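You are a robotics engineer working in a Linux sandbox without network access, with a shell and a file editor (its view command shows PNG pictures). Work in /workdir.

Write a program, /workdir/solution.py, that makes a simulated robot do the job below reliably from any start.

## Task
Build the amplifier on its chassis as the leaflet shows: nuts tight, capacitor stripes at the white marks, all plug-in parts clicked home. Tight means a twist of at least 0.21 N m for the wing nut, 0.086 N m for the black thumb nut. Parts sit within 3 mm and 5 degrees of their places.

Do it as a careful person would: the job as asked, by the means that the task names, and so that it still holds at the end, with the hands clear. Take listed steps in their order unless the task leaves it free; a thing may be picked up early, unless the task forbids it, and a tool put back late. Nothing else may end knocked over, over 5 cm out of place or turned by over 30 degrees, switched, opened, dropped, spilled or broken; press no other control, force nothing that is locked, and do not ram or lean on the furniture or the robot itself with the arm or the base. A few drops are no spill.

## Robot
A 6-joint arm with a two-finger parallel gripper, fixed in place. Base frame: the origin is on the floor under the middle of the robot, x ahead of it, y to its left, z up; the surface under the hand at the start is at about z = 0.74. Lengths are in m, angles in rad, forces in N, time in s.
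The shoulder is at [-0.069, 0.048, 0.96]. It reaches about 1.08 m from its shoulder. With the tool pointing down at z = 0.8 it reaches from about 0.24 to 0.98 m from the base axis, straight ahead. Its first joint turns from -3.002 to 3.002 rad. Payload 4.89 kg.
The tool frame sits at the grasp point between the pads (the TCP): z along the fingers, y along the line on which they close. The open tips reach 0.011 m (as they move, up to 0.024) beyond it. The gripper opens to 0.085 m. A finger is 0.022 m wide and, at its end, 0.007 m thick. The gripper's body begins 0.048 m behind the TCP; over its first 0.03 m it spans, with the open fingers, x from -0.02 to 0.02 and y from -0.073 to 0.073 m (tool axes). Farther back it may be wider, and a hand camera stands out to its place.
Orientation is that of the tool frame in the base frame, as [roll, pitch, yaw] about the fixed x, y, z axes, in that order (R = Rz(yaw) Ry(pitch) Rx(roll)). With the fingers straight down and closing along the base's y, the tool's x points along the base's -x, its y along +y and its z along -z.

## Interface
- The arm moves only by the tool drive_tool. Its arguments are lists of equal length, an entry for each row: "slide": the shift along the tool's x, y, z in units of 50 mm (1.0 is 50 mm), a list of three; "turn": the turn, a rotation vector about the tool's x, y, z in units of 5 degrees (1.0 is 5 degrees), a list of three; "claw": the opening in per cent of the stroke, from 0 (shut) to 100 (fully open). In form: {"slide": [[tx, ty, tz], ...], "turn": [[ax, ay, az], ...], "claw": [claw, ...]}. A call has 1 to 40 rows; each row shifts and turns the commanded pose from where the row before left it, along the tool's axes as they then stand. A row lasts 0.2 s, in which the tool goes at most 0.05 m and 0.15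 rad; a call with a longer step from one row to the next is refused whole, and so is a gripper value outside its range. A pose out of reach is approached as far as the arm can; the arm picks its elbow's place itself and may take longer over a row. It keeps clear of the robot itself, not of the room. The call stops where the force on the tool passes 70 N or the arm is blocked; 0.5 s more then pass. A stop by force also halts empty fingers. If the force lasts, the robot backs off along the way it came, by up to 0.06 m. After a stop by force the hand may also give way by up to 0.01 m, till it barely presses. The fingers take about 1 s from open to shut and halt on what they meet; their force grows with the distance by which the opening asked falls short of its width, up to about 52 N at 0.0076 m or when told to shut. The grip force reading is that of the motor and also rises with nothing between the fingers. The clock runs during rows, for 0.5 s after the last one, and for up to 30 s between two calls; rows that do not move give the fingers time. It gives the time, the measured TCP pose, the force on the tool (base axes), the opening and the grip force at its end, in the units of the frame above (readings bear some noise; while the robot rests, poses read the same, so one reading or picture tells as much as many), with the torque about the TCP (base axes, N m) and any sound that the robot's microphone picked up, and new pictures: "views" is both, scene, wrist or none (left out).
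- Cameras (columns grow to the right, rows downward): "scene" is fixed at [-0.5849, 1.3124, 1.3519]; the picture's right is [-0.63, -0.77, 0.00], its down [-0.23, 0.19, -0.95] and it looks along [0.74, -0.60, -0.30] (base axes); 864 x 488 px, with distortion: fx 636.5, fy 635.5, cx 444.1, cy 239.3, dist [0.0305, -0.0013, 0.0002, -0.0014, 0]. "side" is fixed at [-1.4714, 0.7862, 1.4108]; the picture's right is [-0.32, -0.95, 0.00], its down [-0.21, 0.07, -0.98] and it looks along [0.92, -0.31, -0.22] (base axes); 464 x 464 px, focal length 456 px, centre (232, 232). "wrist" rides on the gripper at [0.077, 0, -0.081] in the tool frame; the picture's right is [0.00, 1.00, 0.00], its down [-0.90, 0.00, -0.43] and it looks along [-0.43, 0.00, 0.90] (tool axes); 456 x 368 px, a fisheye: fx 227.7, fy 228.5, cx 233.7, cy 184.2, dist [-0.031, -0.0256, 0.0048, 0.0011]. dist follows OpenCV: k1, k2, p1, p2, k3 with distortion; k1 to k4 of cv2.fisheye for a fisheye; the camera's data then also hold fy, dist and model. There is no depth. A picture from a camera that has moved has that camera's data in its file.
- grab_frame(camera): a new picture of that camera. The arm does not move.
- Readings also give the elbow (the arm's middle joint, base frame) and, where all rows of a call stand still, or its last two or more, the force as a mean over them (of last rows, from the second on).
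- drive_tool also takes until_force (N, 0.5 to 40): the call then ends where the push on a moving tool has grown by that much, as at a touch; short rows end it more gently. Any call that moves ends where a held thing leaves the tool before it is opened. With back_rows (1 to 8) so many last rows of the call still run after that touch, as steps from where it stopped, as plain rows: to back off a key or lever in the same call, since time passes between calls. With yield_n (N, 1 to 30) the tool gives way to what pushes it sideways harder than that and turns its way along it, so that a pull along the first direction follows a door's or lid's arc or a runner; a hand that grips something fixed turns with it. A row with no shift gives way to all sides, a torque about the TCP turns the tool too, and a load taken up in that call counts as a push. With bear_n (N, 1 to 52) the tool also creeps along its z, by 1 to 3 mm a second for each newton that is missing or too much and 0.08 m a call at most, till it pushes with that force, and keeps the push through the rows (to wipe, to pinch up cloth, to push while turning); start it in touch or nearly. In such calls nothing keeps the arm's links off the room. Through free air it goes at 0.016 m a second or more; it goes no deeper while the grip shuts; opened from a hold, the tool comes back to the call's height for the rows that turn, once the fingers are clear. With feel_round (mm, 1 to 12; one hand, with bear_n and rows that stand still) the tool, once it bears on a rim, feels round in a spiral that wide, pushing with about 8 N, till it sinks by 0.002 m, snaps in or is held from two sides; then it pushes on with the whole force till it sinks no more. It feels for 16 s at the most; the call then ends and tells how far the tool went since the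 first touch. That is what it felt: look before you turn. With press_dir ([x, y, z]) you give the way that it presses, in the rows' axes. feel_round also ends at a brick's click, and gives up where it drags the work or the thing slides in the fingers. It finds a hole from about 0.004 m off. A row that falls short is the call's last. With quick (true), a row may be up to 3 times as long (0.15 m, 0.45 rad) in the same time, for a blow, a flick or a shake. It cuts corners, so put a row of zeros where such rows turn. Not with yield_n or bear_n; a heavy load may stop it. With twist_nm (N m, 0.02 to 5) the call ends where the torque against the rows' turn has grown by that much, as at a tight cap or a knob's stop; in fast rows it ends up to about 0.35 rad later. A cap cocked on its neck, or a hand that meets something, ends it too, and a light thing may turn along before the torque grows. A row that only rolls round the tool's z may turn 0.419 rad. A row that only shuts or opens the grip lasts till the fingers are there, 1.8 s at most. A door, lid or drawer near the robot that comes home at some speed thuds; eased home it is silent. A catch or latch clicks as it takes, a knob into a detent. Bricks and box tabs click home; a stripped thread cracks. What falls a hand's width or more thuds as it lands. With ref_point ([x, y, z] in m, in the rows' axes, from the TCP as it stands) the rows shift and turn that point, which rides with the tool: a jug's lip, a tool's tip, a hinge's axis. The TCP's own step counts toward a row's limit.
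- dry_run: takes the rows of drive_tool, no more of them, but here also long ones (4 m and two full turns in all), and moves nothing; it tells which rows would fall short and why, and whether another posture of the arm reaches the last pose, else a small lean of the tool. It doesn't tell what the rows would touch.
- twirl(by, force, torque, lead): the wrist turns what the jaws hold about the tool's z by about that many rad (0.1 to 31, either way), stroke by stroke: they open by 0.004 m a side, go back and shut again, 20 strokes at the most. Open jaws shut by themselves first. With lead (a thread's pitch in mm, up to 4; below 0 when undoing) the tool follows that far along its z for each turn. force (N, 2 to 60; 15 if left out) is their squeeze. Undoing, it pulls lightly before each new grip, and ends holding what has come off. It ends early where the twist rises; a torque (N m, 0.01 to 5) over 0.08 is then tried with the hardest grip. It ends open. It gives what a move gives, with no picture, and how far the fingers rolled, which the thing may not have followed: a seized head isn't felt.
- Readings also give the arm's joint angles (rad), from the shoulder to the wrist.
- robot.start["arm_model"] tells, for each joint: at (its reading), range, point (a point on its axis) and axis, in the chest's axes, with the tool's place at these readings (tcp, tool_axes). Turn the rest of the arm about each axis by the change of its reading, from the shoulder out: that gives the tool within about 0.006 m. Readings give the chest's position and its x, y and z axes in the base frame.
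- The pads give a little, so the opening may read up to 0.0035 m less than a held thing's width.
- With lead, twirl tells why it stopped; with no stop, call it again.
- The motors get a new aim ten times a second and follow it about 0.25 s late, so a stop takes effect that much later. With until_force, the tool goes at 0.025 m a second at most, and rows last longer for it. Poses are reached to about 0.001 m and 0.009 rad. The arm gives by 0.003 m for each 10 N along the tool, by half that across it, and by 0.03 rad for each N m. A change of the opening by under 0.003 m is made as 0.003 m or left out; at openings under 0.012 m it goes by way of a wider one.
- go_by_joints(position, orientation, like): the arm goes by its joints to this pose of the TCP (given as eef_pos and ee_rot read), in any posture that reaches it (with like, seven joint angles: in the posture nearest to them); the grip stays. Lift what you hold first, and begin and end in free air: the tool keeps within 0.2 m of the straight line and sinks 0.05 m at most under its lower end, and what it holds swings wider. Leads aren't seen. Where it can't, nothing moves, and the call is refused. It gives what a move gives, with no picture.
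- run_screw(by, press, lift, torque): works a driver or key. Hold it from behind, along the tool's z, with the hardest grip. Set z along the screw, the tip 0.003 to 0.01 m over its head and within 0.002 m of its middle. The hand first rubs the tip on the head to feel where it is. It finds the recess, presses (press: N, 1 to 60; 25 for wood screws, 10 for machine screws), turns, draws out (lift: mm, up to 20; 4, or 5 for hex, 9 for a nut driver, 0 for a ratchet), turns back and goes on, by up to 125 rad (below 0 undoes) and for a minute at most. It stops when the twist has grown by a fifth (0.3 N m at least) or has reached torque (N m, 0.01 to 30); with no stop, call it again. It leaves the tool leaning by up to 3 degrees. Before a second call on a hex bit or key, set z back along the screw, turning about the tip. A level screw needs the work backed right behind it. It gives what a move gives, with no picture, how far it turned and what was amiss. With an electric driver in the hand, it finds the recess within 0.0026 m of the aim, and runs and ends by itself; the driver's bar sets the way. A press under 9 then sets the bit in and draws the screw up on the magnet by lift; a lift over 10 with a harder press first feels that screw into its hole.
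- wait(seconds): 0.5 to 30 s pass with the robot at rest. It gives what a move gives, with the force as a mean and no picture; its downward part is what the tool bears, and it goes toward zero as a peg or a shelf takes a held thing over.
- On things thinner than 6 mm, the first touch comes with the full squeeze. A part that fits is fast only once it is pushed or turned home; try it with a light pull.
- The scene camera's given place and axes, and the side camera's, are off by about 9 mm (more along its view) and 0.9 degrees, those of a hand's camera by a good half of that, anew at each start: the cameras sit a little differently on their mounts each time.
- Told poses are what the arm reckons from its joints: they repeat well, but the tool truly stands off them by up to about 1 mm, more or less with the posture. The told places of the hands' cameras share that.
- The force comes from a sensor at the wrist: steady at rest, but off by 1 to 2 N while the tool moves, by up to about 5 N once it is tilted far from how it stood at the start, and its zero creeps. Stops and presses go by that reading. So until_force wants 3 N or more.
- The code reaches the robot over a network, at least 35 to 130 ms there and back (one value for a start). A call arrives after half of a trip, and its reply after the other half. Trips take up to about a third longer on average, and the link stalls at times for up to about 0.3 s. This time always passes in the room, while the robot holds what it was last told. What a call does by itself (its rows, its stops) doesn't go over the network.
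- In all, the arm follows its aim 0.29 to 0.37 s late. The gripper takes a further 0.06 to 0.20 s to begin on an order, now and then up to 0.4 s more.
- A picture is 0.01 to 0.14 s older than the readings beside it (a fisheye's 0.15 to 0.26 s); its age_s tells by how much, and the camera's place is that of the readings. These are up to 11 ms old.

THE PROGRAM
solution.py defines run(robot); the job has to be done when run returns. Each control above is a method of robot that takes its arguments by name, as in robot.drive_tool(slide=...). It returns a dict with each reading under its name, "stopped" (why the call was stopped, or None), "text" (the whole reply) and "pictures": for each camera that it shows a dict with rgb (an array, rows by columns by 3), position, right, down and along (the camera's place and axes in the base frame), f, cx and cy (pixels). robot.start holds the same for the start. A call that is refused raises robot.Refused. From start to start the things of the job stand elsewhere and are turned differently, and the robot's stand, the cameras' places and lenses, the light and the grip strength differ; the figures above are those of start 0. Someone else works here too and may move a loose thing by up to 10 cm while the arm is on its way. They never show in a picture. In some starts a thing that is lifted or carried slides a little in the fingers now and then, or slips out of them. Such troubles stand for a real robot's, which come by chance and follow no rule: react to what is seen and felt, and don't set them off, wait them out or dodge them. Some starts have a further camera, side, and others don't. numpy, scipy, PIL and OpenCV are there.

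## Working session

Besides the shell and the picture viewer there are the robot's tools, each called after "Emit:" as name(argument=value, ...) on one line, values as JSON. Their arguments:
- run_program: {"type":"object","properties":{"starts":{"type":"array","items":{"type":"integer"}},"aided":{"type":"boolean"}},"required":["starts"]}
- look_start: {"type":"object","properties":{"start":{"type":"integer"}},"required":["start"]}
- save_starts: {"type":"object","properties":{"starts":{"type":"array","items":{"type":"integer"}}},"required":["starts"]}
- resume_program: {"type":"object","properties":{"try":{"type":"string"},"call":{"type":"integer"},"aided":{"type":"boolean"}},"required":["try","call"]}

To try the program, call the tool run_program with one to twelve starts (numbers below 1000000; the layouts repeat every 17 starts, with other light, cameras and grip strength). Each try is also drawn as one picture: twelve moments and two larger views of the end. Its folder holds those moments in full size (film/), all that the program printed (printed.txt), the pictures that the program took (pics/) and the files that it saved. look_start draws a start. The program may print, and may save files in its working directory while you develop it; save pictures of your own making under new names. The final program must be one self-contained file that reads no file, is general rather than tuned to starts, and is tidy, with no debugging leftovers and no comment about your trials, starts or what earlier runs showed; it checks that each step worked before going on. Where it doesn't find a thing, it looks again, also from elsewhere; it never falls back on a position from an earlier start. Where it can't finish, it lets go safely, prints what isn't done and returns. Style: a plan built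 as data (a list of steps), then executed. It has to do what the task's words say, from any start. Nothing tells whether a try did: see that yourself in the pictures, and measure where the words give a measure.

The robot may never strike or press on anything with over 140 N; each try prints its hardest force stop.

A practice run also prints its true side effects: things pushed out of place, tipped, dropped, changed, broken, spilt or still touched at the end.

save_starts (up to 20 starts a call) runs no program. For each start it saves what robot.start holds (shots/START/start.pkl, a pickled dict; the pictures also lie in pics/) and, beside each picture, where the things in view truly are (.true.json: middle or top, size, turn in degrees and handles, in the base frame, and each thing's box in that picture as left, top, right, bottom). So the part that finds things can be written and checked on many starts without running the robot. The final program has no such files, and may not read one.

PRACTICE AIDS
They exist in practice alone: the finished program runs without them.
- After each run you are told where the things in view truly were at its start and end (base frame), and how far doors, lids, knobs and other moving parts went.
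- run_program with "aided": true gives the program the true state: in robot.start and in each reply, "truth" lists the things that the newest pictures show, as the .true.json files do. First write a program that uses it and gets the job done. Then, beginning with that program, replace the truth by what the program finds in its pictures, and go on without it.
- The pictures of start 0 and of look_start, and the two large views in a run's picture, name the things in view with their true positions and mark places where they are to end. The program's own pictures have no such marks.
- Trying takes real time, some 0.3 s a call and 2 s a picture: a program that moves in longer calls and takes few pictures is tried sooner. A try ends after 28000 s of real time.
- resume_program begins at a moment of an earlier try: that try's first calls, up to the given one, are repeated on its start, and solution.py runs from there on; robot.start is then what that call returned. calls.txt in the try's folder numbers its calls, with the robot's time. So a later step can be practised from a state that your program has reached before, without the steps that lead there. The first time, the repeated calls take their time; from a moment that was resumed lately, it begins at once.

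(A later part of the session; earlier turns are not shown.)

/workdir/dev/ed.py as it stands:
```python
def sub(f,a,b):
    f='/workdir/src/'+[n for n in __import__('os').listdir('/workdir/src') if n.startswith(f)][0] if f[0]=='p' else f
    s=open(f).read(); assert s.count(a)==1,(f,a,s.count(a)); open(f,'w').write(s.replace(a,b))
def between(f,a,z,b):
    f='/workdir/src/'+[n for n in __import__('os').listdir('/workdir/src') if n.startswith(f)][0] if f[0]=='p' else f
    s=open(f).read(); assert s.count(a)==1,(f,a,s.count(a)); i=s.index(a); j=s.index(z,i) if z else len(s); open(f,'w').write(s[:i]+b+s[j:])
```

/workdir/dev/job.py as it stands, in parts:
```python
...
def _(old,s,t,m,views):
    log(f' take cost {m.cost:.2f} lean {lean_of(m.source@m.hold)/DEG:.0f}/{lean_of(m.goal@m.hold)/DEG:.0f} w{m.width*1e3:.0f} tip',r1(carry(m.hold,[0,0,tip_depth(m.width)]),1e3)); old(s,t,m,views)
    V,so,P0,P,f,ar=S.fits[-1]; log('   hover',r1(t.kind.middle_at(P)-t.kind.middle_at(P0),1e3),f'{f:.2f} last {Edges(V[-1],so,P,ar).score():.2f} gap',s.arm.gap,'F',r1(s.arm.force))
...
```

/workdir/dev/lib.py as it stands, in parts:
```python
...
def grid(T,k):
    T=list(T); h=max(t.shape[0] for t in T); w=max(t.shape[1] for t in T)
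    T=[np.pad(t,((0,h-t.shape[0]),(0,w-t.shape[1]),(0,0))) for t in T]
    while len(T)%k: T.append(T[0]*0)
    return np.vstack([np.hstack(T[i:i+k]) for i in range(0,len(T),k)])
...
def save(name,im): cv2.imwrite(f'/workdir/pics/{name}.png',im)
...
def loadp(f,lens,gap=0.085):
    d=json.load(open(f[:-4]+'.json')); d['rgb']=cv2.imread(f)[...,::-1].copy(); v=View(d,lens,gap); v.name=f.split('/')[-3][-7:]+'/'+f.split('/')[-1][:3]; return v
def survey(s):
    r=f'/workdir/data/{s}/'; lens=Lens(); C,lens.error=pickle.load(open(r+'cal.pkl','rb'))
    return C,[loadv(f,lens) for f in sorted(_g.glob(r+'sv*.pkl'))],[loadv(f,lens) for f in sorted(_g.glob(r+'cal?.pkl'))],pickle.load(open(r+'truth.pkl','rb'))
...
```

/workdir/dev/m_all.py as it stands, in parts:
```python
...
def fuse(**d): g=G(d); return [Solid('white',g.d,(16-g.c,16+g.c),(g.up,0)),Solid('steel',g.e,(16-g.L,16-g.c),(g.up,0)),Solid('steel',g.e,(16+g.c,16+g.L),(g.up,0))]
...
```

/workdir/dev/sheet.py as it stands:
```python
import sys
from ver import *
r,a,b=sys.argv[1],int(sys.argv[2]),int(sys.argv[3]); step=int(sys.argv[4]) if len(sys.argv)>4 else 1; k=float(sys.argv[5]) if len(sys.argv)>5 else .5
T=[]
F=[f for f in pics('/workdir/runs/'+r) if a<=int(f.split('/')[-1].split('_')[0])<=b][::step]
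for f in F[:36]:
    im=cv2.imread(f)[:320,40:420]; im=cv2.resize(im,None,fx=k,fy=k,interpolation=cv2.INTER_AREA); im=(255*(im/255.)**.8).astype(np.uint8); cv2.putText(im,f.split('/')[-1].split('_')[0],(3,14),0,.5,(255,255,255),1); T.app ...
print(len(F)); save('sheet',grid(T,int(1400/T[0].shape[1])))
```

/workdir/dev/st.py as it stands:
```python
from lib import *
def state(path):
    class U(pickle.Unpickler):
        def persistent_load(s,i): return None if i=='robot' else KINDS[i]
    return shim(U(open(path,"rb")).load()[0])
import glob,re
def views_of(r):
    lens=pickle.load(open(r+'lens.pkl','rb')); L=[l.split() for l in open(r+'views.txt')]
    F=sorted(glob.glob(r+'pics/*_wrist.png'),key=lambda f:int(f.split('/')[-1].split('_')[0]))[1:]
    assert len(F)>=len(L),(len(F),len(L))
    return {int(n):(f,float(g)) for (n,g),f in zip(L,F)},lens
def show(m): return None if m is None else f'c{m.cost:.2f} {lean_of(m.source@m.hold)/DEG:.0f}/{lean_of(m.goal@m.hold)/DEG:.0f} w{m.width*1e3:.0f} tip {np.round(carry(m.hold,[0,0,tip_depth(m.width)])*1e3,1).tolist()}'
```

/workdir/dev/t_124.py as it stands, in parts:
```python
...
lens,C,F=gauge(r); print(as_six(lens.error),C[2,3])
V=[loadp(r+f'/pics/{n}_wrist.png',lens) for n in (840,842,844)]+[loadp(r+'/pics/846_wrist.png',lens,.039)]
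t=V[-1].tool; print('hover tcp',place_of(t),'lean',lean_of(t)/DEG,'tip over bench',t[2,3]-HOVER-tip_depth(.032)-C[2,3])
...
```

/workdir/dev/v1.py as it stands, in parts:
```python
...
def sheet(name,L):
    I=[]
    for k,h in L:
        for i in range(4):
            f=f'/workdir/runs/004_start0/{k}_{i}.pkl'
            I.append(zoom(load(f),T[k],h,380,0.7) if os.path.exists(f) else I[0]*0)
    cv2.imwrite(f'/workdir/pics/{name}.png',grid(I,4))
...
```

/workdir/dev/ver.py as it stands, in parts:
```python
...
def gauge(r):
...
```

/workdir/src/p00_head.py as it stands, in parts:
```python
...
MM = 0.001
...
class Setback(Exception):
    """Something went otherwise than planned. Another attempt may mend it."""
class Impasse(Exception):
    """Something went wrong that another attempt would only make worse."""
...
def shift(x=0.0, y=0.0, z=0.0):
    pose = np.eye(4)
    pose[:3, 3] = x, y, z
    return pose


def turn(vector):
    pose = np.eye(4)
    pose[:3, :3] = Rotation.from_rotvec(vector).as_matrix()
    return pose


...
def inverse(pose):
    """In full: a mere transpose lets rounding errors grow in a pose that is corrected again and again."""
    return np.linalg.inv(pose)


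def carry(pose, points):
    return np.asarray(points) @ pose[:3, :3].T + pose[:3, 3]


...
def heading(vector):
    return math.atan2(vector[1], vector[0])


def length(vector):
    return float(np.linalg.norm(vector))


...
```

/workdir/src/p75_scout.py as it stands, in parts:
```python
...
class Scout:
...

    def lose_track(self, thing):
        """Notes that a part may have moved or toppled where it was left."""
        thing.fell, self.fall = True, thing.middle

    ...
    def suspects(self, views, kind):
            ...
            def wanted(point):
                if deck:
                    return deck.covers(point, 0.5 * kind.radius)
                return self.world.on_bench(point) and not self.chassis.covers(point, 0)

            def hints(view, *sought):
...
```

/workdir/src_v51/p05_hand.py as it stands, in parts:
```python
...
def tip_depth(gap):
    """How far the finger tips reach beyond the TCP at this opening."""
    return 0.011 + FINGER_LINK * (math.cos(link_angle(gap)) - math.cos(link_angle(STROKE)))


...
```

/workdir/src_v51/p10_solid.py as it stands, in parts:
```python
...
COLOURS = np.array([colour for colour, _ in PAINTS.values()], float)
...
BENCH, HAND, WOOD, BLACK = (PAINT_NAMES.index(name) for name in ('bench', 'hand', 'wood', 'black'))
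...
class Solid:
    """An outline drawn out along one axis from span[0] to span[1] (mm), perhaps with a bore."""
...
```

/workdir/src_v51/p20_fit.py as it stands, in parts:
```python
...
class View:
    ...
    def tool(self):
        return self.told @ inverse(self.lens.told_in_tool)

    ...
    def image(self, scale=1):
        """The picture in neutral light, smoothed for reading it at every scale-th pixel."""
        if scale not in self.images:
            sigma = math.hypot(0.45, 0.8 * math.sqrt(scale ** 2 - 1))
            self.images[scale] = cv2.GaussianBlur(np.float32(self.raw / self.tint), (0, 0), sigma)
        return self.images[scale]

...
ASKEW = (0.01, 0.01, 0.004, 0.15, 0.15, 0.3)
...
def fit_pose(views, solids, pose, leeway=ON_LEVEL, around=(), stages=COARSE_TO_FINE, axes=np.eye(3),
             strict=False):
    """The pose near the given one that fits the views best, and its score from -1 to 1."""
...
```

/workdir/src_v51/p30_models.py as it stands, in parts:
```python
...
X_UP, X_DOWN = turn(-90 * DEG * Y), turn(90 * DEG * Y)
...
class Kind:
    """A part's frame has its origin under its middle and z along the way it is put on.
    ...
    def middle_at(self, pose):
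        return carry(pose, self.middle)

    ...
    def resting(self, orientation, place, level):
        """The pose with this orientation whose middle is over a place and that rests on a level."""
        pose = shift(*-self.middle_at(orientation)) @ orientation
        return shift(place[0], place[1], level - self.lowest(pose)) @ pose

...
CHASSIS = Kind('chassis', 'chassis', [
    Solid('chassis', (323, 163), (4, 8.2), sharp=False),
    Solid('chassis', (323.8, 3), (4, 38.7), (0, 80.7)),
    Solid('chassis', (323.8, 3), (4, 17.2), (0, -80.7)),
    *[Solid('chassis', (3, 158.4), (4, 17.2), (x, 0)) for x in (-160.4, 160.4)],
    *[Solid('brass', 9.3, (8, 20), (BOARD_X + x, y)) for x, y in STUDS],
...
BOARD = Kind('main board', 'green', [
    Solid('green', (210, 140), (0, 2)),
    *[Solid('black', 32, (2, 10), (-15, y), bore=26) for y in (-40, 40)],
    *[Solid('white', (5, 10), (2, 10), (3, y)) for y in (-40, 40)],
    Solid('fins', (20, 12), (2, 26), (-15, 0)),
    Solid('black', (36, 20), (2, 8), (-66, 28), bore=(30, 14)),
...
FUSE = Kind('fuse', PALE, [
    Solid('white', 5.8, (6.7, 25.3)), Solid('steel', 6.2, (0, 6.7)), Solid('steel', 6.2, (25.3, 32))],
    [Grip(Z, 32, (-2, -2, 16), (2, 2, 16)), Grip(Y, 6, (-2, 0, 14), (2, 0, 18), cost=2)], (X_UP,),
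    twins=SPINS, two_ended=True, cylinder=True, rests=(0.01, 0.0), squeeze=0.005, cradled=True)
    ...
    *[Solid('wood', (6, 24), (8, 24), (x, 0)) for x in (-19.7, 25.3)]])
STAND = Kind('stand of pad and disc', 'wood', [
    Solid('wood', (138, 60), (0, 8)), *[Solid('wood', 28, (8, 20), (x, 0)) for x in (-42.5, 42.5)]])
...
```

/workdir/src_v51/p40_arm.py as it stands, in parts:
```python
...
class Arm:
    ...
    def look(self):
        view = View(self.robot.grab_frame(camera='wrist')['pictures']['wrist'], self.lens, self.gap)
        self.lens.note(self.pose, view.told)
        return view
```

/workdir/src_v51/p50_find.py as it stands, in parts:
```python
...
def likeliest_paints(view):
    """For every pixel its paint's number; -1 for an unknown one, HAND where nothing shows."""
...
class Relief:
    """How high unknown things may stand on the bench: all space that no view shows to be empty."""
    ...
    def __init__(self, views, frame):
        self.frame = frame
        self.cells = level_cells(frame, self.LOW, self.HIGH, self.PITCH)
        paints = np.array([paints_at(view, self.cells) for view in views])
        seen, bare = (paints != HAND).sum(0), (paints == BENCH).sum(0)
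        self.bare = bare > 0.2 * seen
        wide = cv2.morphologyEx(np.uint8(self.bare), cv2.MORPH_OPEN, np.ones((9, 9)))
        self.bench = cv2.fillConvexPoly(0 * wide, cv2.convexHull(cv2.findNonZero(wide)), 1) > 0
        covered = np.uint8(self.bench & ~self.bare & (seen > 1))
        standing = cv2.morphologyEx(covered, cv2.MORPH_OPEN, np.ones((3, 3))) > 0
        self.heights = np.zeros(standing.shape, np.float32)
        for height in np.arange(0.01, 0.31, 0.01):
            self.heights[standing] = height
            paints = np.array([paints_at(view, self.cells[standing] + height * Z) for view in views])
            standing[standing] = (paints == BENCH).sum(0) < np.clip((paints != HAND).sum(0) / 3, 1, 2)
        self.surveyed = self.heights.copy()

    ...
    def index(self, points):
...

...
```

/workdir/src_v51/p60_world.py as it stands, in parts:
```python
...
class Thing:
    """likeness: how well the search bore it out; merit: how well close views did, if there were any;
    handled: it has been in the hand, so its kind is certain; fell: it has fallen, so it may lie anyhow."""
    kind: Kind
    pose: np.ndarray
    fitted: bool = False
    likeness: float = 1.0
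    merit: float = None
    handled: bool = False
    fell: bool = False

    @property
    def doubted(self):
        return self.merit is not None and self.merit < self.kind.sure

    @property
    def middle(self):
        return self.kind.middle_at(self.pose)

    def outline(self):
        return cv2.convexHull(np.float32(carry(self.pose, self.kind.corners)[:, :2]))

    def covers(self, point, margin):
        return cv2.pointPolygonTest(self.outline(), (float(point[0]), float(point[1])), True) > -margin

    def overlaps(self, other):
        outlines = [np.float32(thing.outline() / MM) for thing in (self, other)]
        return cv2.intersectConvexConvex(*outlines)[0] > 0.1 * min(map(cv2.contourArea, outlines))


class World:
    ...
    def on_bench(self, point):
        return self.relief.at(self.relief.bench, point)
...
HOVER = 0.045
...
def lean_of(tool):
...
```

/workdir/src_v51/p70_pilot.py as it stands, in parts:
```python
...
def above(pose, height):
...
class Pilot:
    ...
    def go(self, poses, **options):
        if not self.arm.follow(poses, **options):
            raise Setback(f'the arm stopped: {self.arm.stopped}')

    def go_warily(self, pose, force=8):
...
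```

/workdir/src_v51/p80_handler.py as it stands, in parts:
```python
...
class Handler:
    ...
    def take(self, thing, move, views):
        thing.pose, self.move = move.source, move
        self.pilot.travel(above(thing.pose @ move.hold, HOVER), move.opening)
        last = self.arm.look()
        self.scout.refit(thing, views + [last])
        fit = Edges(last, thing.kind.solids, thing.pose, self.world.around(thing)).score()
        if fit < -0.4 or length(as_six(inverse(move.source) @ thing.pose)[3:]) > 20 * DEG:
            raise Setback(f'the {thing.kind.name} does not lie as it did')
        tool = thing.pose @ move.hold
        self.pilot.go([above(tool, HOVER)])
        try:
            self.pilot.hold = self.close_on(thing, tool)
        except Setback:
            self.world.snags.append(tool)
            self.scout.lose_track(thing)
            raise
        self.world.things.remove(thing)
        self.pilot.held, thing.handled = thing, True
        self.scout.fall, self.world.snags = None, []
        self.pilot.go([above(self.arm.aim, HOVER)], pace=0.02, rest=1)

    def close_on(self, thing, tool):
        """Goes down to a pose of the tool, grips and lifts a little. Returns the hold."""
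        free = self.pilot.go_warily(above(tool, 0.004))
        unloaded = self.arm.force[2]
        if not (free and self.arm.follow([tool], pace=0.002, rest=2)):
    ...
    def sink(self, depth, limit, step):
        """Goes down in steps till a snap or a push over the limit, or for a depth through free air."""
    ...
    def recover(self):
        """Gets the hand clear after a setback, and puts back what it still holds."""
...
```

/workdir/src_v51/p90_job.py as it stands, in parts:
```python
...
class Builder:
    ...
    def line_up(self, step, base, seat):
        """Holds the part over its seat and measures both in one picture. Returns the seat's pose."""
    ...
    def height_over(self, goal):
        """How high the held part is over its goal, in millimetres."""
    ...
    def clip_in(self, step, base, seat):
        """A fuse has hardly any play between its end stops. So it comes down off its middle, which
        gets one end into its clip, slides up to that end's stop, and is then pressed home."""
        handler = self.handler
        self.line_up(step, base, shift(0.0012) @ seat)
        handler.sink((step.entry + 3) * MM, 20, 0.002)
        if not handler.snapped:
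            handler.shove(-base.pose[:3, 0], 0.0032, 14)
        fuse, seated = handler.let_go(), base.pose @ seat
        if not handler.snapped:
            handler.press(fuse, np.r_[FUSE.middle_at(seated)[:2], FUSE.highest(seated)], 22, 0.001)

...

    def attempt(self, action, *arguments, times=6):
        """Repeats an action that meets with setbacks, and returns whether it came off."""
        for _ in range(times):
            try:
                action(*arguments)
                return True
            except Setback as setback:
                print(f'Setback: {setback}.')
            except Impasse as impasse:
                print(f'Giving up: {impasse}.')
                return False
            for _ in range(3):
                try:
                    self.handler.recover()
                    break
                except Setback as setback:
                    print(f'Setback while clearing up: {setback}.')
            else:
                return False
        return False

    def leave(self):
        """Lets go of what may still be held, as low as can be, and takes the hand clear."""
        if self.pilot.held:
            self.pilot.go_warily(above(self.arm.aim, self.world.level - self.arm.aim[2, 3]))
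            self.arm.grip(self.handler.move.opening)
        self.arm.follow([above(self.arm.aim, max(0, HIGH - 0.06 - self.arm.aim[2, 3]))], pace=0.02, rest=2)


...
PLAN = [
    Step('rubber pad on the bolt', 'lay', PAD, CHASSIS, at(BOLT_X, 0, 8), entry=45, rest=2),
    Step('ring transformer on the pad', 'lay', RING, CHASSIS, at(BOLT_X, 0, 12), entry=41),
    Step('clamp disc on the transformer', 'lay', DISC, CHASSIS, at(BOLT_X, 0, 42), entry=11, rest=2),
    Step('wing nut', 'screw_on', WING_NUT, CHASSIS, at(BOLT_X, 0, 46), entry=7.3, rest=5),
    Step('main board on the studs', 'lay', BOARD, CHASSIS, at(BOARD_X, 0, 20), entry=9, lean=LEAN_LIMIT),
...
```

View /workdir/pics/sheet.png

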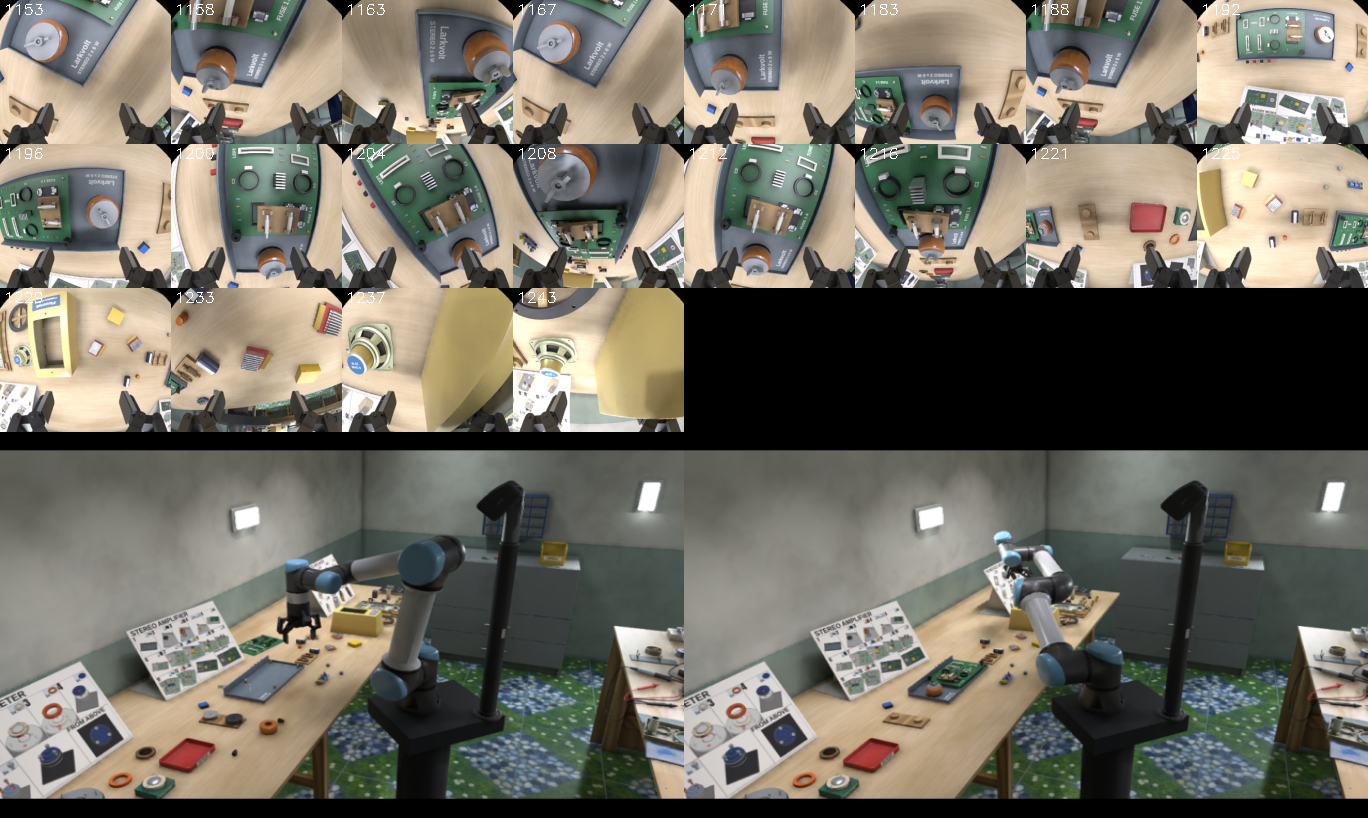

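```bash
cd /workdir/dev; sed -n 1,33p ../src/p50*.py; sed -n 1,7p ../src/p75*.py; sed -n 345,380p ../src/p75*.py; cat >> ver.py <<'E'
E
cat > t_rel.py <<'E'
from ver import *
def stock(r):
    lens,C,F=gauge(r); V=[]
    for f in F[2:22]:
        v=loadp(f,lens); e=carry(inverse(C),v.eye)
        if .3<e[2]<.43 and lean_of(v.tool)<.05: V.append(v)
    return C,V
if __name__=='__main__':
    C,V=stock('/workdir/runs/060_start124'); print([np.round(carry(inverse(C),v.eye),2).tolist() for v in V])
    R=Relief(V,C); h=cv2.applyColorMap(np.uint8(np.clip(R.heights/.2,0,1)*255),cv2.COLORMAP_JET); h[~R.bench]=60
    far=sorted(V,key=lambda v:-carry(inverse(C),v.eye)[0])[:2]
    T=[]
    for v in far: T+=[v.raw[...,::-1],COLOURS[likeliest_paints(v)][...,::-1].astype(np.uint8)]
    save('z124',grid([cv2.resize(t,(350,282),interpolation=cv2.INTER_AREA) for t in T]+[cv2.resize(h[::-1],(350,230),interpolation=cv2.INTER_NEAREST)],5))
E
python t_rel.py; python - <<'E'
import json,glob,numpy as np,pickle
from ver import *
for s in range(17):
    try: C,V,K,truth=survey(s)
    except Exception as e: continue
    p=np.array([carry(inverse(C),t['centre']) for t in truth if t['name'] in TRUE]); print(s,np.round(p.min(0)[:2],2),np.round(p.max(0)[:2],2),end='; ')
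E
```

```text
# ---------------------------------------------------------------- telling paints apart

def likelihoods(view, colours):
    """The log-likelihood of every paint (last axis) for a view's colours, over an unknown one's."""
    result = np.empty(colours.shape[:-1] + (len(COLOURS),), np.float32)
    burnt_out = (colours * view.tint > 247) @ [1, 2, 4]
    for pattern in np.unique(burnt_out):
        where = burnt_out == pattern
        some, doubt = colours[where], np.diag([4.5 + 14 * (pattern >> k & 1) for k in range(3)]) ** 2
        for k, colour in enumerate(0.9 * COLOURS):
            cover = 0.27 ** 2 * np.outer(colour, colour) + GLOSS[k] ** 2 + doubt
            misfit = (((some - colour) @ np.linalg.inv(cover)) * (some - colour)).sum(-1)
            result[where, k] = 13 - 4.5 * np.log1p(misfit / 6) - 0.5 * np.linalg.slogdet(cover)[1]
    return result


def likeliest_paints(view):
    """For every pixel its paint's number; -1 for an unknown one, HAND where nothing shows."""
    if view.paints is None:
        odds = likelihoods(view, view.image())
        view.paints = np.where(odds.max(-1) > -0.5, odds.argmax(-1), -1)
        view.paints[view.paints == HAND] = BLACK
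        bench = cv2.morphologyEx(np.uint8(view.paints == BENCH), cv2.MORPH_OPEN, np.ones((3, 3)))
        _, labels, stats, _ = cv2.connectedComponentsWithStats(bench, connectivity=4)
        view.paints[(view.paints == BENCH) & ((stats[labels, cv2.CC_STAT_AREA] < 1500) | (bench == 0))] = -1
        pixels = np.mgrid[:odds.shape[1], :odds.shape[0]].T
        fingers = trace([(finger_solids(view.gap), view.tool)], view.eye,
                        view.rays(pixels[::2, ::2].reshape(-1, 2)))[1] == HAND
        fingers = cv2.resize(np.uint8(fingers.reshape(pixels[::2, ::2].shape[:2])), odds.shape[1::-1])
        view.paints[~view.shows(pixels) | (cv2.dilate(fingers, np.ones((19, 19))) > 0)] = HAND
    return view.paints


# ---------------------------------------------------------------- finding things

# Places of the camera in the chassis's frame: (x, y) for a survey of the bench round it, for a
# closer sweep and for the assembly; (x, y, height, yaw, lean) for finding how it sits on the hand.
SURVEY = [(-0.4, -0.15), (-0.15, -0.17), (0.1, -0.17), (0.35, -0.17), (0.55, -0.15),
          (0.5, 0.08), (0.3, 0.08), (0, 0.02), (-0.35, 0.05)]
SWEEP = [(side * x, y) for side, y in ((1, -0.25), (-1, -0.08), (1, 0.1)) for x in np.linspace(-0.6, 0.6, 8)]
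        yield from (thing for thing in last if thing not in elusive)
        for views in self.searches():
            yield from itertools.islice(self.suspects(views, kind), 3)
            while elusive:
                yield elusive.pop()

    def confirm(self, thing, kind, share=1.0):
        """Close views of a thing, if they bear out its kind with a share of the usual merit."""
        self.world.things = [thing] + [other for other in self.world.things if other is not thing
                                       and (other.fitted or not (other.fell and thing.fell))]
        views = self.examine(thing)
        return views if thing.kind is kind and thing.merit >= share * kind.sure else None

    def find(self, kind):
        """The loose parts of this kind that close views bear out, each with those views.

        A fallen part may lie half hidden, so the best of the doubted ones comes last.
        """
        doubted = []
        for thing in self.candidates(kind) if self.fall is None else self.fallen_candidates(kind):
            if views := self.confirm(thing, kind):
                yield thing, views
            elif thing.fell and thing.kind is kind:
                doubted.append(thing)
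        for thing in sorted(doubted, key=lambda thing: -thing.merit)[:1]:
            if views := self.confirm(thing, kind, 0.6):
                yield thing, views
[[-0.01, -0.08, 0.4], [-0.4, -0.16, 0.33], [-0.15, -0.18, 0.33], [0.1, -0.17, 0.33], [0.35, -0.17, 0.33], [0.55, -0.15, 0.33], [0.46, 0.02, 0.33], [0.3, 0.08, 0.33], [0.0, 0.02, 0.33], [-0.35, 0.04, 0.33]]
0 [-0.42 -0.28] [0.53 0.18]; 1 [-0.32 -0.26] [0.45 0.22]; 2 [-0.37 -0.26] [0.5  0.28]; 3 [-0.44 -0.23] [0.47 0.29]; 4 [-0.41 -0.28] [0.48 0.29]; 5 [-0.46 -0.24] [0.52 0.22]; 6 [-0.41 -0.24] [0.57 0.18]; 7 [-0.4  -0.24] [0.57 0.22]; 8 [-0.4  -0.26] [0.47 0.23]; 9 [-0.41 -0.28] [0.5 0.2]; 10 [-0.47 -0.2 ] [0.52 0.29]; 11 [-0.42 -0.25] [0.53 0.25]; 12 [-0.37 -0.2 ] [0.48 0.19]; 13 [-0.31 -0.25] [0.54 0.23]; 14 [-0.4  -0.27] [0.48 0.24]; 15 [-0.39 -0.23] [0.5  0.22]; 16 [-0.35 -0.24] [0.48 0.27]; 
```

View /workdir/pics/z124.png

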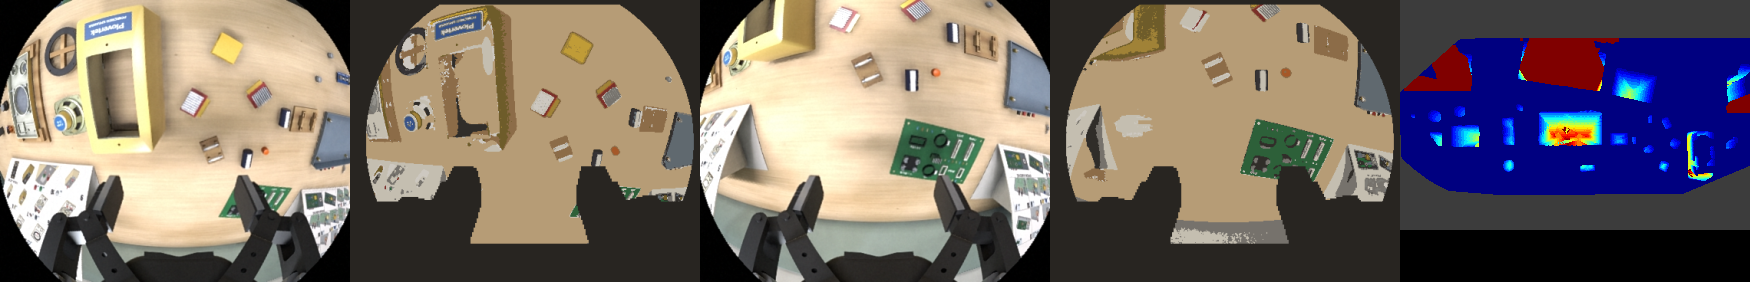

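```bash
cd /workdir/dev; cat > t_yel.py <<'E'
from t_rel import *
from multiprocessing import Pool
def one(r):
    C,V=stock(r); v=max(V,key=lambda v:carry(inverse(C),v.eye)[0]); im=v.image(2); R,Gc,B=im.transpose(2,0,1)
    y=(Gc-B)/(Gc+1)-1.0*(R-Gc)/(R+1); b=likeliest_paints(v)==BENCH
    hm=cv2.applyColorMap(np.uint8(np.clip((y-0.0)/.3,0,1)*255),cv2.COLORMAP_JET); hm[~b]=v.raw[...,::-1][~b]//2
    return cv2.resize(hm[:300,20:440],(280,200),interpolation=cv2.INTER_AREA)
with Pool(2) as p: T=p.map(one,[f'/workdir/runs/060_start{s}' for s in (118,119,120,121,122,123,124,125,126,127)])
save('z124',grid(T,5))
E
OMP_NUM_THREADS=1 python t_yel.py
cat > t_rack3.py <<'E'
from ver import *
RACK=[Solid('wood',(40,60),(0,5)),*[Solid('wood',(6,3),(5,13),(x,y+c)) for x in (-13,13) for y in (-16,16) for c in (-5.25,5.25)]]
def sc(v,around=()):
    mid=carry(v.tool,(0,0,tip_depth(.032)-.002)); fuse=FUSE.resting(turn(heading(v.tool[:3,1])*Z)@X_UP,mid,mid[2]-.0031)
    under=shift(*mid-.013*Z)@turn(heading(fuse[:3,2])*Z)
    return [round(fit_pose([v],RACK,under@shift(0,s*.016,0),ASKEW,[(FUSE.solids,fuse),*around])[1],2) for s in (-1,1)]
r='/workdir/runs/060_start124'; lens,C,F=gauge(r)
print('pos',sc(loadp(r+'/pics/857_wrist.png',lens,.032),[(BOARD.solids,C@PLAN[4].seat),(CHASSIS.solids,C)]),'neg',sc(loadp(r+'/pics/846_wrist.png',lens,.039)))
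for r in sorted(glob.glob('/workdir/runs/04[58]_*')+glob.glob('/workdir/runs/059*'))[-14:]:
    r+='/'
    try: W,lens=views_of(r)
    except Exception: continue
    L=open(r+'log.txt').read().split('\n'); ns=sorted(W)
    for i,l in enumerate(L):
        if 'take cost' in l and 'w32' in l and 'fuse' in L[i-1]:
            m=ns[ns.index(int(l.split()[0]))+1]; print(sc(loadp(W[m][0],lens,W[m][1])),end=' ')
E
python t_rack3.py
```

```text
pos [-0.54, 0.07] neg [-0.3, -0.3]
[-0.23, -0.33] [-0.05, -0.35] [-0.26, -0.14] [-0.14, -0.26] [-0.3, -0.32] [-0.16, -0.32] [-0.2, -0.24] [-0.22, -0.47] [-0.29, -0.32] [-0.34, -0.38] [-0.24, -0.32] [-0.17, -0.12] [-0.14, -0.23] [-0.28, -0.34] [-0.15, -0.47] [-0.36, -0.52] [-0.25, -0.29] [-0.14, -0.41] [-0.2, -0.37] [-0.31, -0.47] 
```

View /workdir/pics/z124.png

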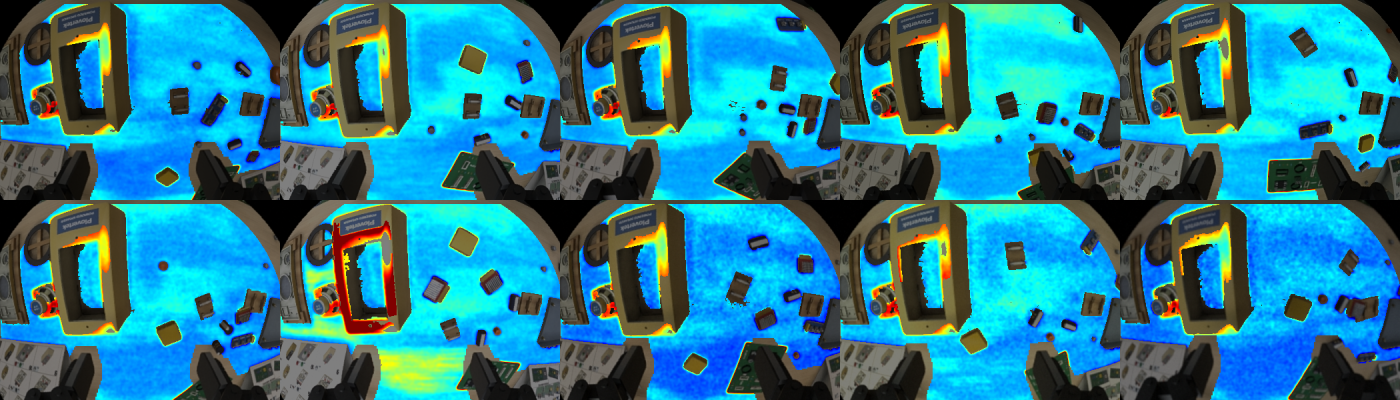

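```bash
cd /workdir/dev; cat > e_124.py <<'E'
from ed import *
sub('p50','''        bench = cv2.morphologyEx(np.uint8(view.paints == BENCH), cv2.MORPH_OPEN, np.ones((3, 3)))
''','''        red, green, blue = np.moveaxis(view.image(2) + 1, -1, 0)
        too_yellow = cv2.morphologyEx(np.uint8(green / red - blue / green > 0.23), cv2.MORPH_OPEN,
                                      np.ones((5, 5)))
        bench = cv2.morphologyEx(np.uint8(view.paints == BENCH) & ~too_yellow, cv2.MORPH_OPEN, np.ones((3, 3)))
''')
sub('p50','''        bench = cv2.morphologyEx(np.uint8(view.paints == BENCH) & ~too_yellow, cv2.MORPH_OPEN, np.ones((3, 3)))
''','''        bench = opened((view.paints == BENCH) & ~too_yellow, 3)
''')
sub('p50','''        too_yellow = cv2.morphologyEx(np.uint8(green / red - blue / green > 0.23), cv2.MORPH_OPEN,
                                      np.ones((5, 5)))
''','''        too_yellow = opened(green / red - blue / green > 0.23, 5) > 0
''')
sub('p50','''def likeliest_paints(view):''','''def opened(mask, width):
    """A mask without what is narrower than a width."""
    return cv2.morphologyEx(np.uint8(mask), cv2.MORPH_OPEN, np.ones((width, width)))


def likeliest_paints(view):''')
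sub('p50','cv2.morphologyEx(np.uint8(self.bare), cv2.MORPH_OPEN, np.ones((9, 9)))','opened(self.bare, 9)')
sub('p50','''        covered = np.uint8(self.bench & ~self.bare & (seen > 1))
        standing = cv2.morphologyEx(covered, cv2.MORPH_OPEN, np.ones((3, 3))) > 0
''','''        standing = opened(self.bench & ~self.bare & (seen > 1), 3) > 0
''')
sub('p30','''STAND = Kind(''','''FUSE_RACK = Kind('fuse rack', 'wood', [
    Solid('wood', (40, 60), (0, 5)),
    *[Solid('wood', (6, 3), (5, 13), (x, y)) for x in (-13, 13) for y in (-21.3, -10.7, 10.7, 21.3)]])
STAND = Kind(''')
sub('p60','''    handled: it has been in the hand, so its kind is certain; fell: it has fallen, so it may lie anyhow."""''','''    handled: it has been in the hand, so its kind is certain; fell: it has fallen, so it may lie anyhow;
    shy: how much less deep than usual it has to be gripped."""''')
sub('p60','''    fell: bool = False
''','''    fell: bool = False
    shy: float = 0.0
''')
sub('p75','''    def lose_track(''','''    def rack_has_left(self, fuse, earlier):
        """Whether the rack that an earlier view shows under a fuse's pose is no longer on the bench."""
        def fit(view):
            return max(fit_pose([view], FUSE_RACK.solids, under @ shift(0, y, 0))[1] for y in (-0.016, 0.016))

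        under = shift(*FUSE.middle_at(fuse)[:2], self.world.level) @ turn(heading(fuse[:3, 2]) * Z)
        before = fit(earlier)
        return before > 0.2 and fit(self.arm.look()) < before - 0.4

    def lose_track(''')
sub('p75','''                return self.world.on_bench(point) and not self.chassis.covers(point, 0)
''','''                return (self.world.on_bench(point) and not self.chassis.covers(point, 0)
                        and length((point - self.fall)[:2]) < 0.4)
''')
sub('p80','''        thing.pose, self.move = move.source, move
''','''        thing.pose, self.move = move.source, move
        move.hold = move.hold @ shift(0, 0, -thing.shy)
''')
sub('p80','''        self.pilot.go([above(self.arm.aim, HOVER)], pace=0.02, rest=1)

    def close_on''','''        self.pilot.go([above(self.arm.aim, HOVER)], pace=0.02, rest=1)
        if thing.kind is FUSE and self.scout.rack_has_left(thing.pose, last):
            thing.shy = min(thing.shy + 0.0012, 0.0024)
            raise Setback('the rack has come up with the fuse')

    def close_on''')
sub('p90','''        self.line_up(step, base, shift(0.0012) @ seat)
        handler.sink((step.entry + 3) * MM, 20, 0.002)
''','''        goal = self.line_up(step, base, shift(0.0012) @ seat)
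        handler.sink((step.entry + 3) * MM, 20, 0.002)
        if self.height_over(goal) > step.entry + 3:
            raise Setback(f'the fuse stopped {self.height_over(goal):.1f} mm over its seat')
''')
sub('p70','''            raise Setback(f'the arm stopped: {self.arm.stopped}')
''','''            struck = 'passed its limit' in self.arm.stopped and not options.get('loaded')
            raise (Impasse if struck else Setback)(f'the arm stopped: {self.arm.stopped}')
''')
s=open(__import__('glob').glob('/workdir/src/p90*')[0]).read()
sub('p90',s[s.index('    def attempt('):s.index('    def leave(')],'''    def attempt(self, action, *arguments, times=6):
        """Repeats an action that meets with setbacks, and returns whether it came off."""
        try:
            for _ in range(times):
                try:
                    action(*arguments)
                    return True
                except Setback as setback:
                    print(f'Setback: {setback}.')
                self.clear_up()
        except Impasse as impasse:
            print(f'Giving up: {impasse}.')
        return False

    def clear_up(self):
        for _ in range(3):
            try:
                return self.handler.recover()
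            except Setback as setback:
                print(f'Setback while clearing up: {setback}.')
        raise Impasse('the hand does not get clear')

''')
E
python e_124.py; grep -n MORPH_OPEN ../src/*.py | cut -c1-150; cat > t_rack4.py <<'E'
from ver import *
def sc(v,mid,level):
    under=shift(*mid[:2],level)@turn(heading(v.tool[:3,1])*Z)
    return round(max(fit_pose([v],FUSE_RACK.solids,under@shift(0,y,0))[1] for y in (-.016,.016)),2)
def hov(v): 
    mid=carry(v.tool,(0,0,tip_depth(.032)-.002+HOVER)); return sc(v,mid,mid[2]-.013)
r='/workdir/runs/060_start124'; lens,C,F=gauge(r)
print('lifted',hov(loadp(r+'/pics/857_wrist.png',lens,.032)),'resting',hov(loadp(r+'/pics/846_wrist.png',lens,.039)))
for r in sorted(glob.glob('/workdir/runs/04[58]_*')+glob.glob('/workdir/runs/059*'))[-24:]:
    r+='/'
    try: W,lens=views_of(r)
    except Exception: continue
    L=open(r+'log.txt').read().split('\n'); ns=sorted(W)
    for i,l in enumerate(L):
        if 'take cost' in l and 'w32' in l and 'fuse' in L[i-1]:
            m=ns[ns.index(int(l.split()[0]))+1]; print(hov(loadp(W[m][0],lens,W[m][1])),end=' ')
E
python t_rack4.py; echo; python t_rel.py >/dev/null; cp ../pics/z124.png /tmp/rel.png; python sheet.py 060_start125 205 420 1 .45; python - <<'E'
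import cv2,numpy as np
a=cv2.imread('/workdir/pics/sheet.png'); b=cv2.imread('/tmp/rel.png'); b=cv2.resize(b,(a.shape[1],int(b.shape[0]*a.shape[1]/b.shape[1])),interpolation=cv2.INTER_AREA); cv2.imwrite('/workdir/pics/sheet.png',np.vstack([b,a]))
E
```

```text
../src/p50_find.py:19:    return cv2.morphologyEx(np.uint8(mask), cv2.MORPH_OPEN, np.ones((width, width)))
lifted -0.46 resting 0.12
-0.06 -0.02 -0.01 -0.01 0.11 0.06 -0.1 -0.02 0.06 -0.01 -0.01 0.1 -0.09 0.12 0.28 0.06 0.22 0.07 0.3 0.12 0.04 0.3 0.13 0.38 0.11 0.32 0.12 0.32 -0.32 0.13 0.29 0.11 0.24 
39
```

View /workdir/pics/sheet.png

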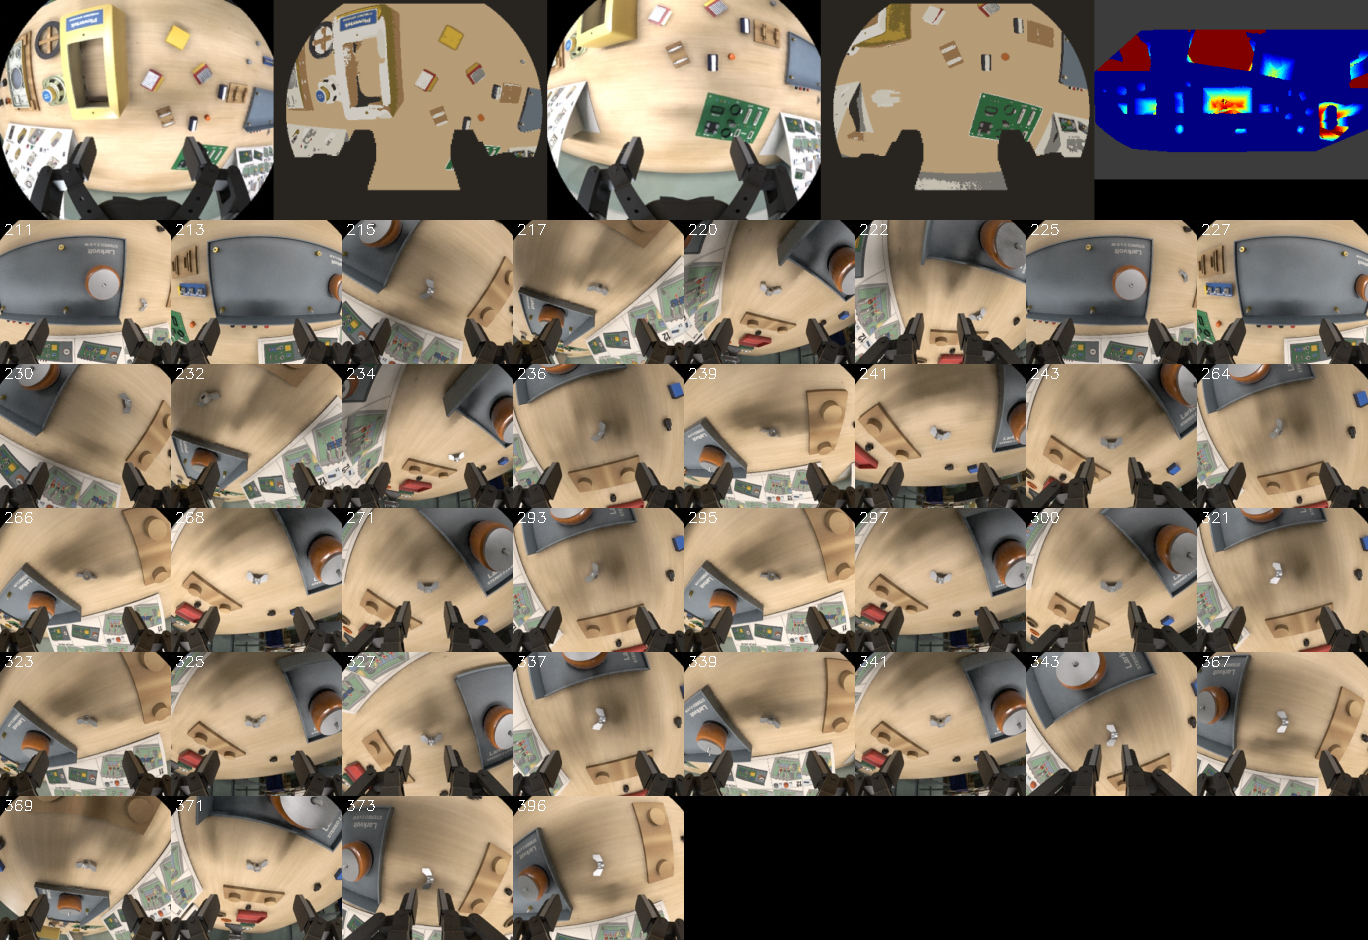

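```bash
cd /workdir; ls; ls runs | tail -30; wc -l src/*.py; cat runs/060_start125/printed.txt | head -60
```

```text
data
dev
keep
pics
runs
shots
solution.py
src
src_v41
src_v42
src_v43
src_v44
src_v45
src_v46
src_v47
src_v48
src_v49
src_v51
start0
054_start100
055_start100
056_start100
057_start100
058_start106
058_start107
058_start108
058_start109
058_start110
058_start111
058_start112
058_start113
058_start114
058_start115
058_start116
058_start117
059_start115
059_start23
060_start118
060_start119
060_start120
060_start121
060_start122
060_start123
060_start124
060_start125
060_start126
060_start127
060_start128
060_start132
    86 src/p00_head.py
    49 src/p05_hand.py
   173 src/p10_solid.py
   267 src/p20_fit.py
   183 src/p30_models.py
   159 src/p40_arm.py
   335 src/p50_find.py
   376 src/p60_world.py
    67 src/p70_pilot.py
   381 src/p75_scout.py
   209 src/p80_handler.py
   258 src/p90_job.py
  2543 total
Done: rubber pad on the bolt.
Done: ring transformer on the pad.
Done: clamp disc on the transformer.
Setback: the wing nut does not lie as it did.
Setback: the wing nut does not come up in the fingers.
Setback: the wing nut cannot be taken so that it fits.
Setback: the wing nut cannot be taken so that it fits.
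Setback: the wing nut cannot be taken so that it fits.
Setback: the wing nut cannot be taken so that it fits.
Not done: wing nut, main board on the studs, back thumb nut, front thumb nut, back fuse, front fuse, relay, fuse cover, back capacitor, front capacitor, left amplifier card, right amplifier card, control board, left grey knob, middle grey knob, orange knob.
```

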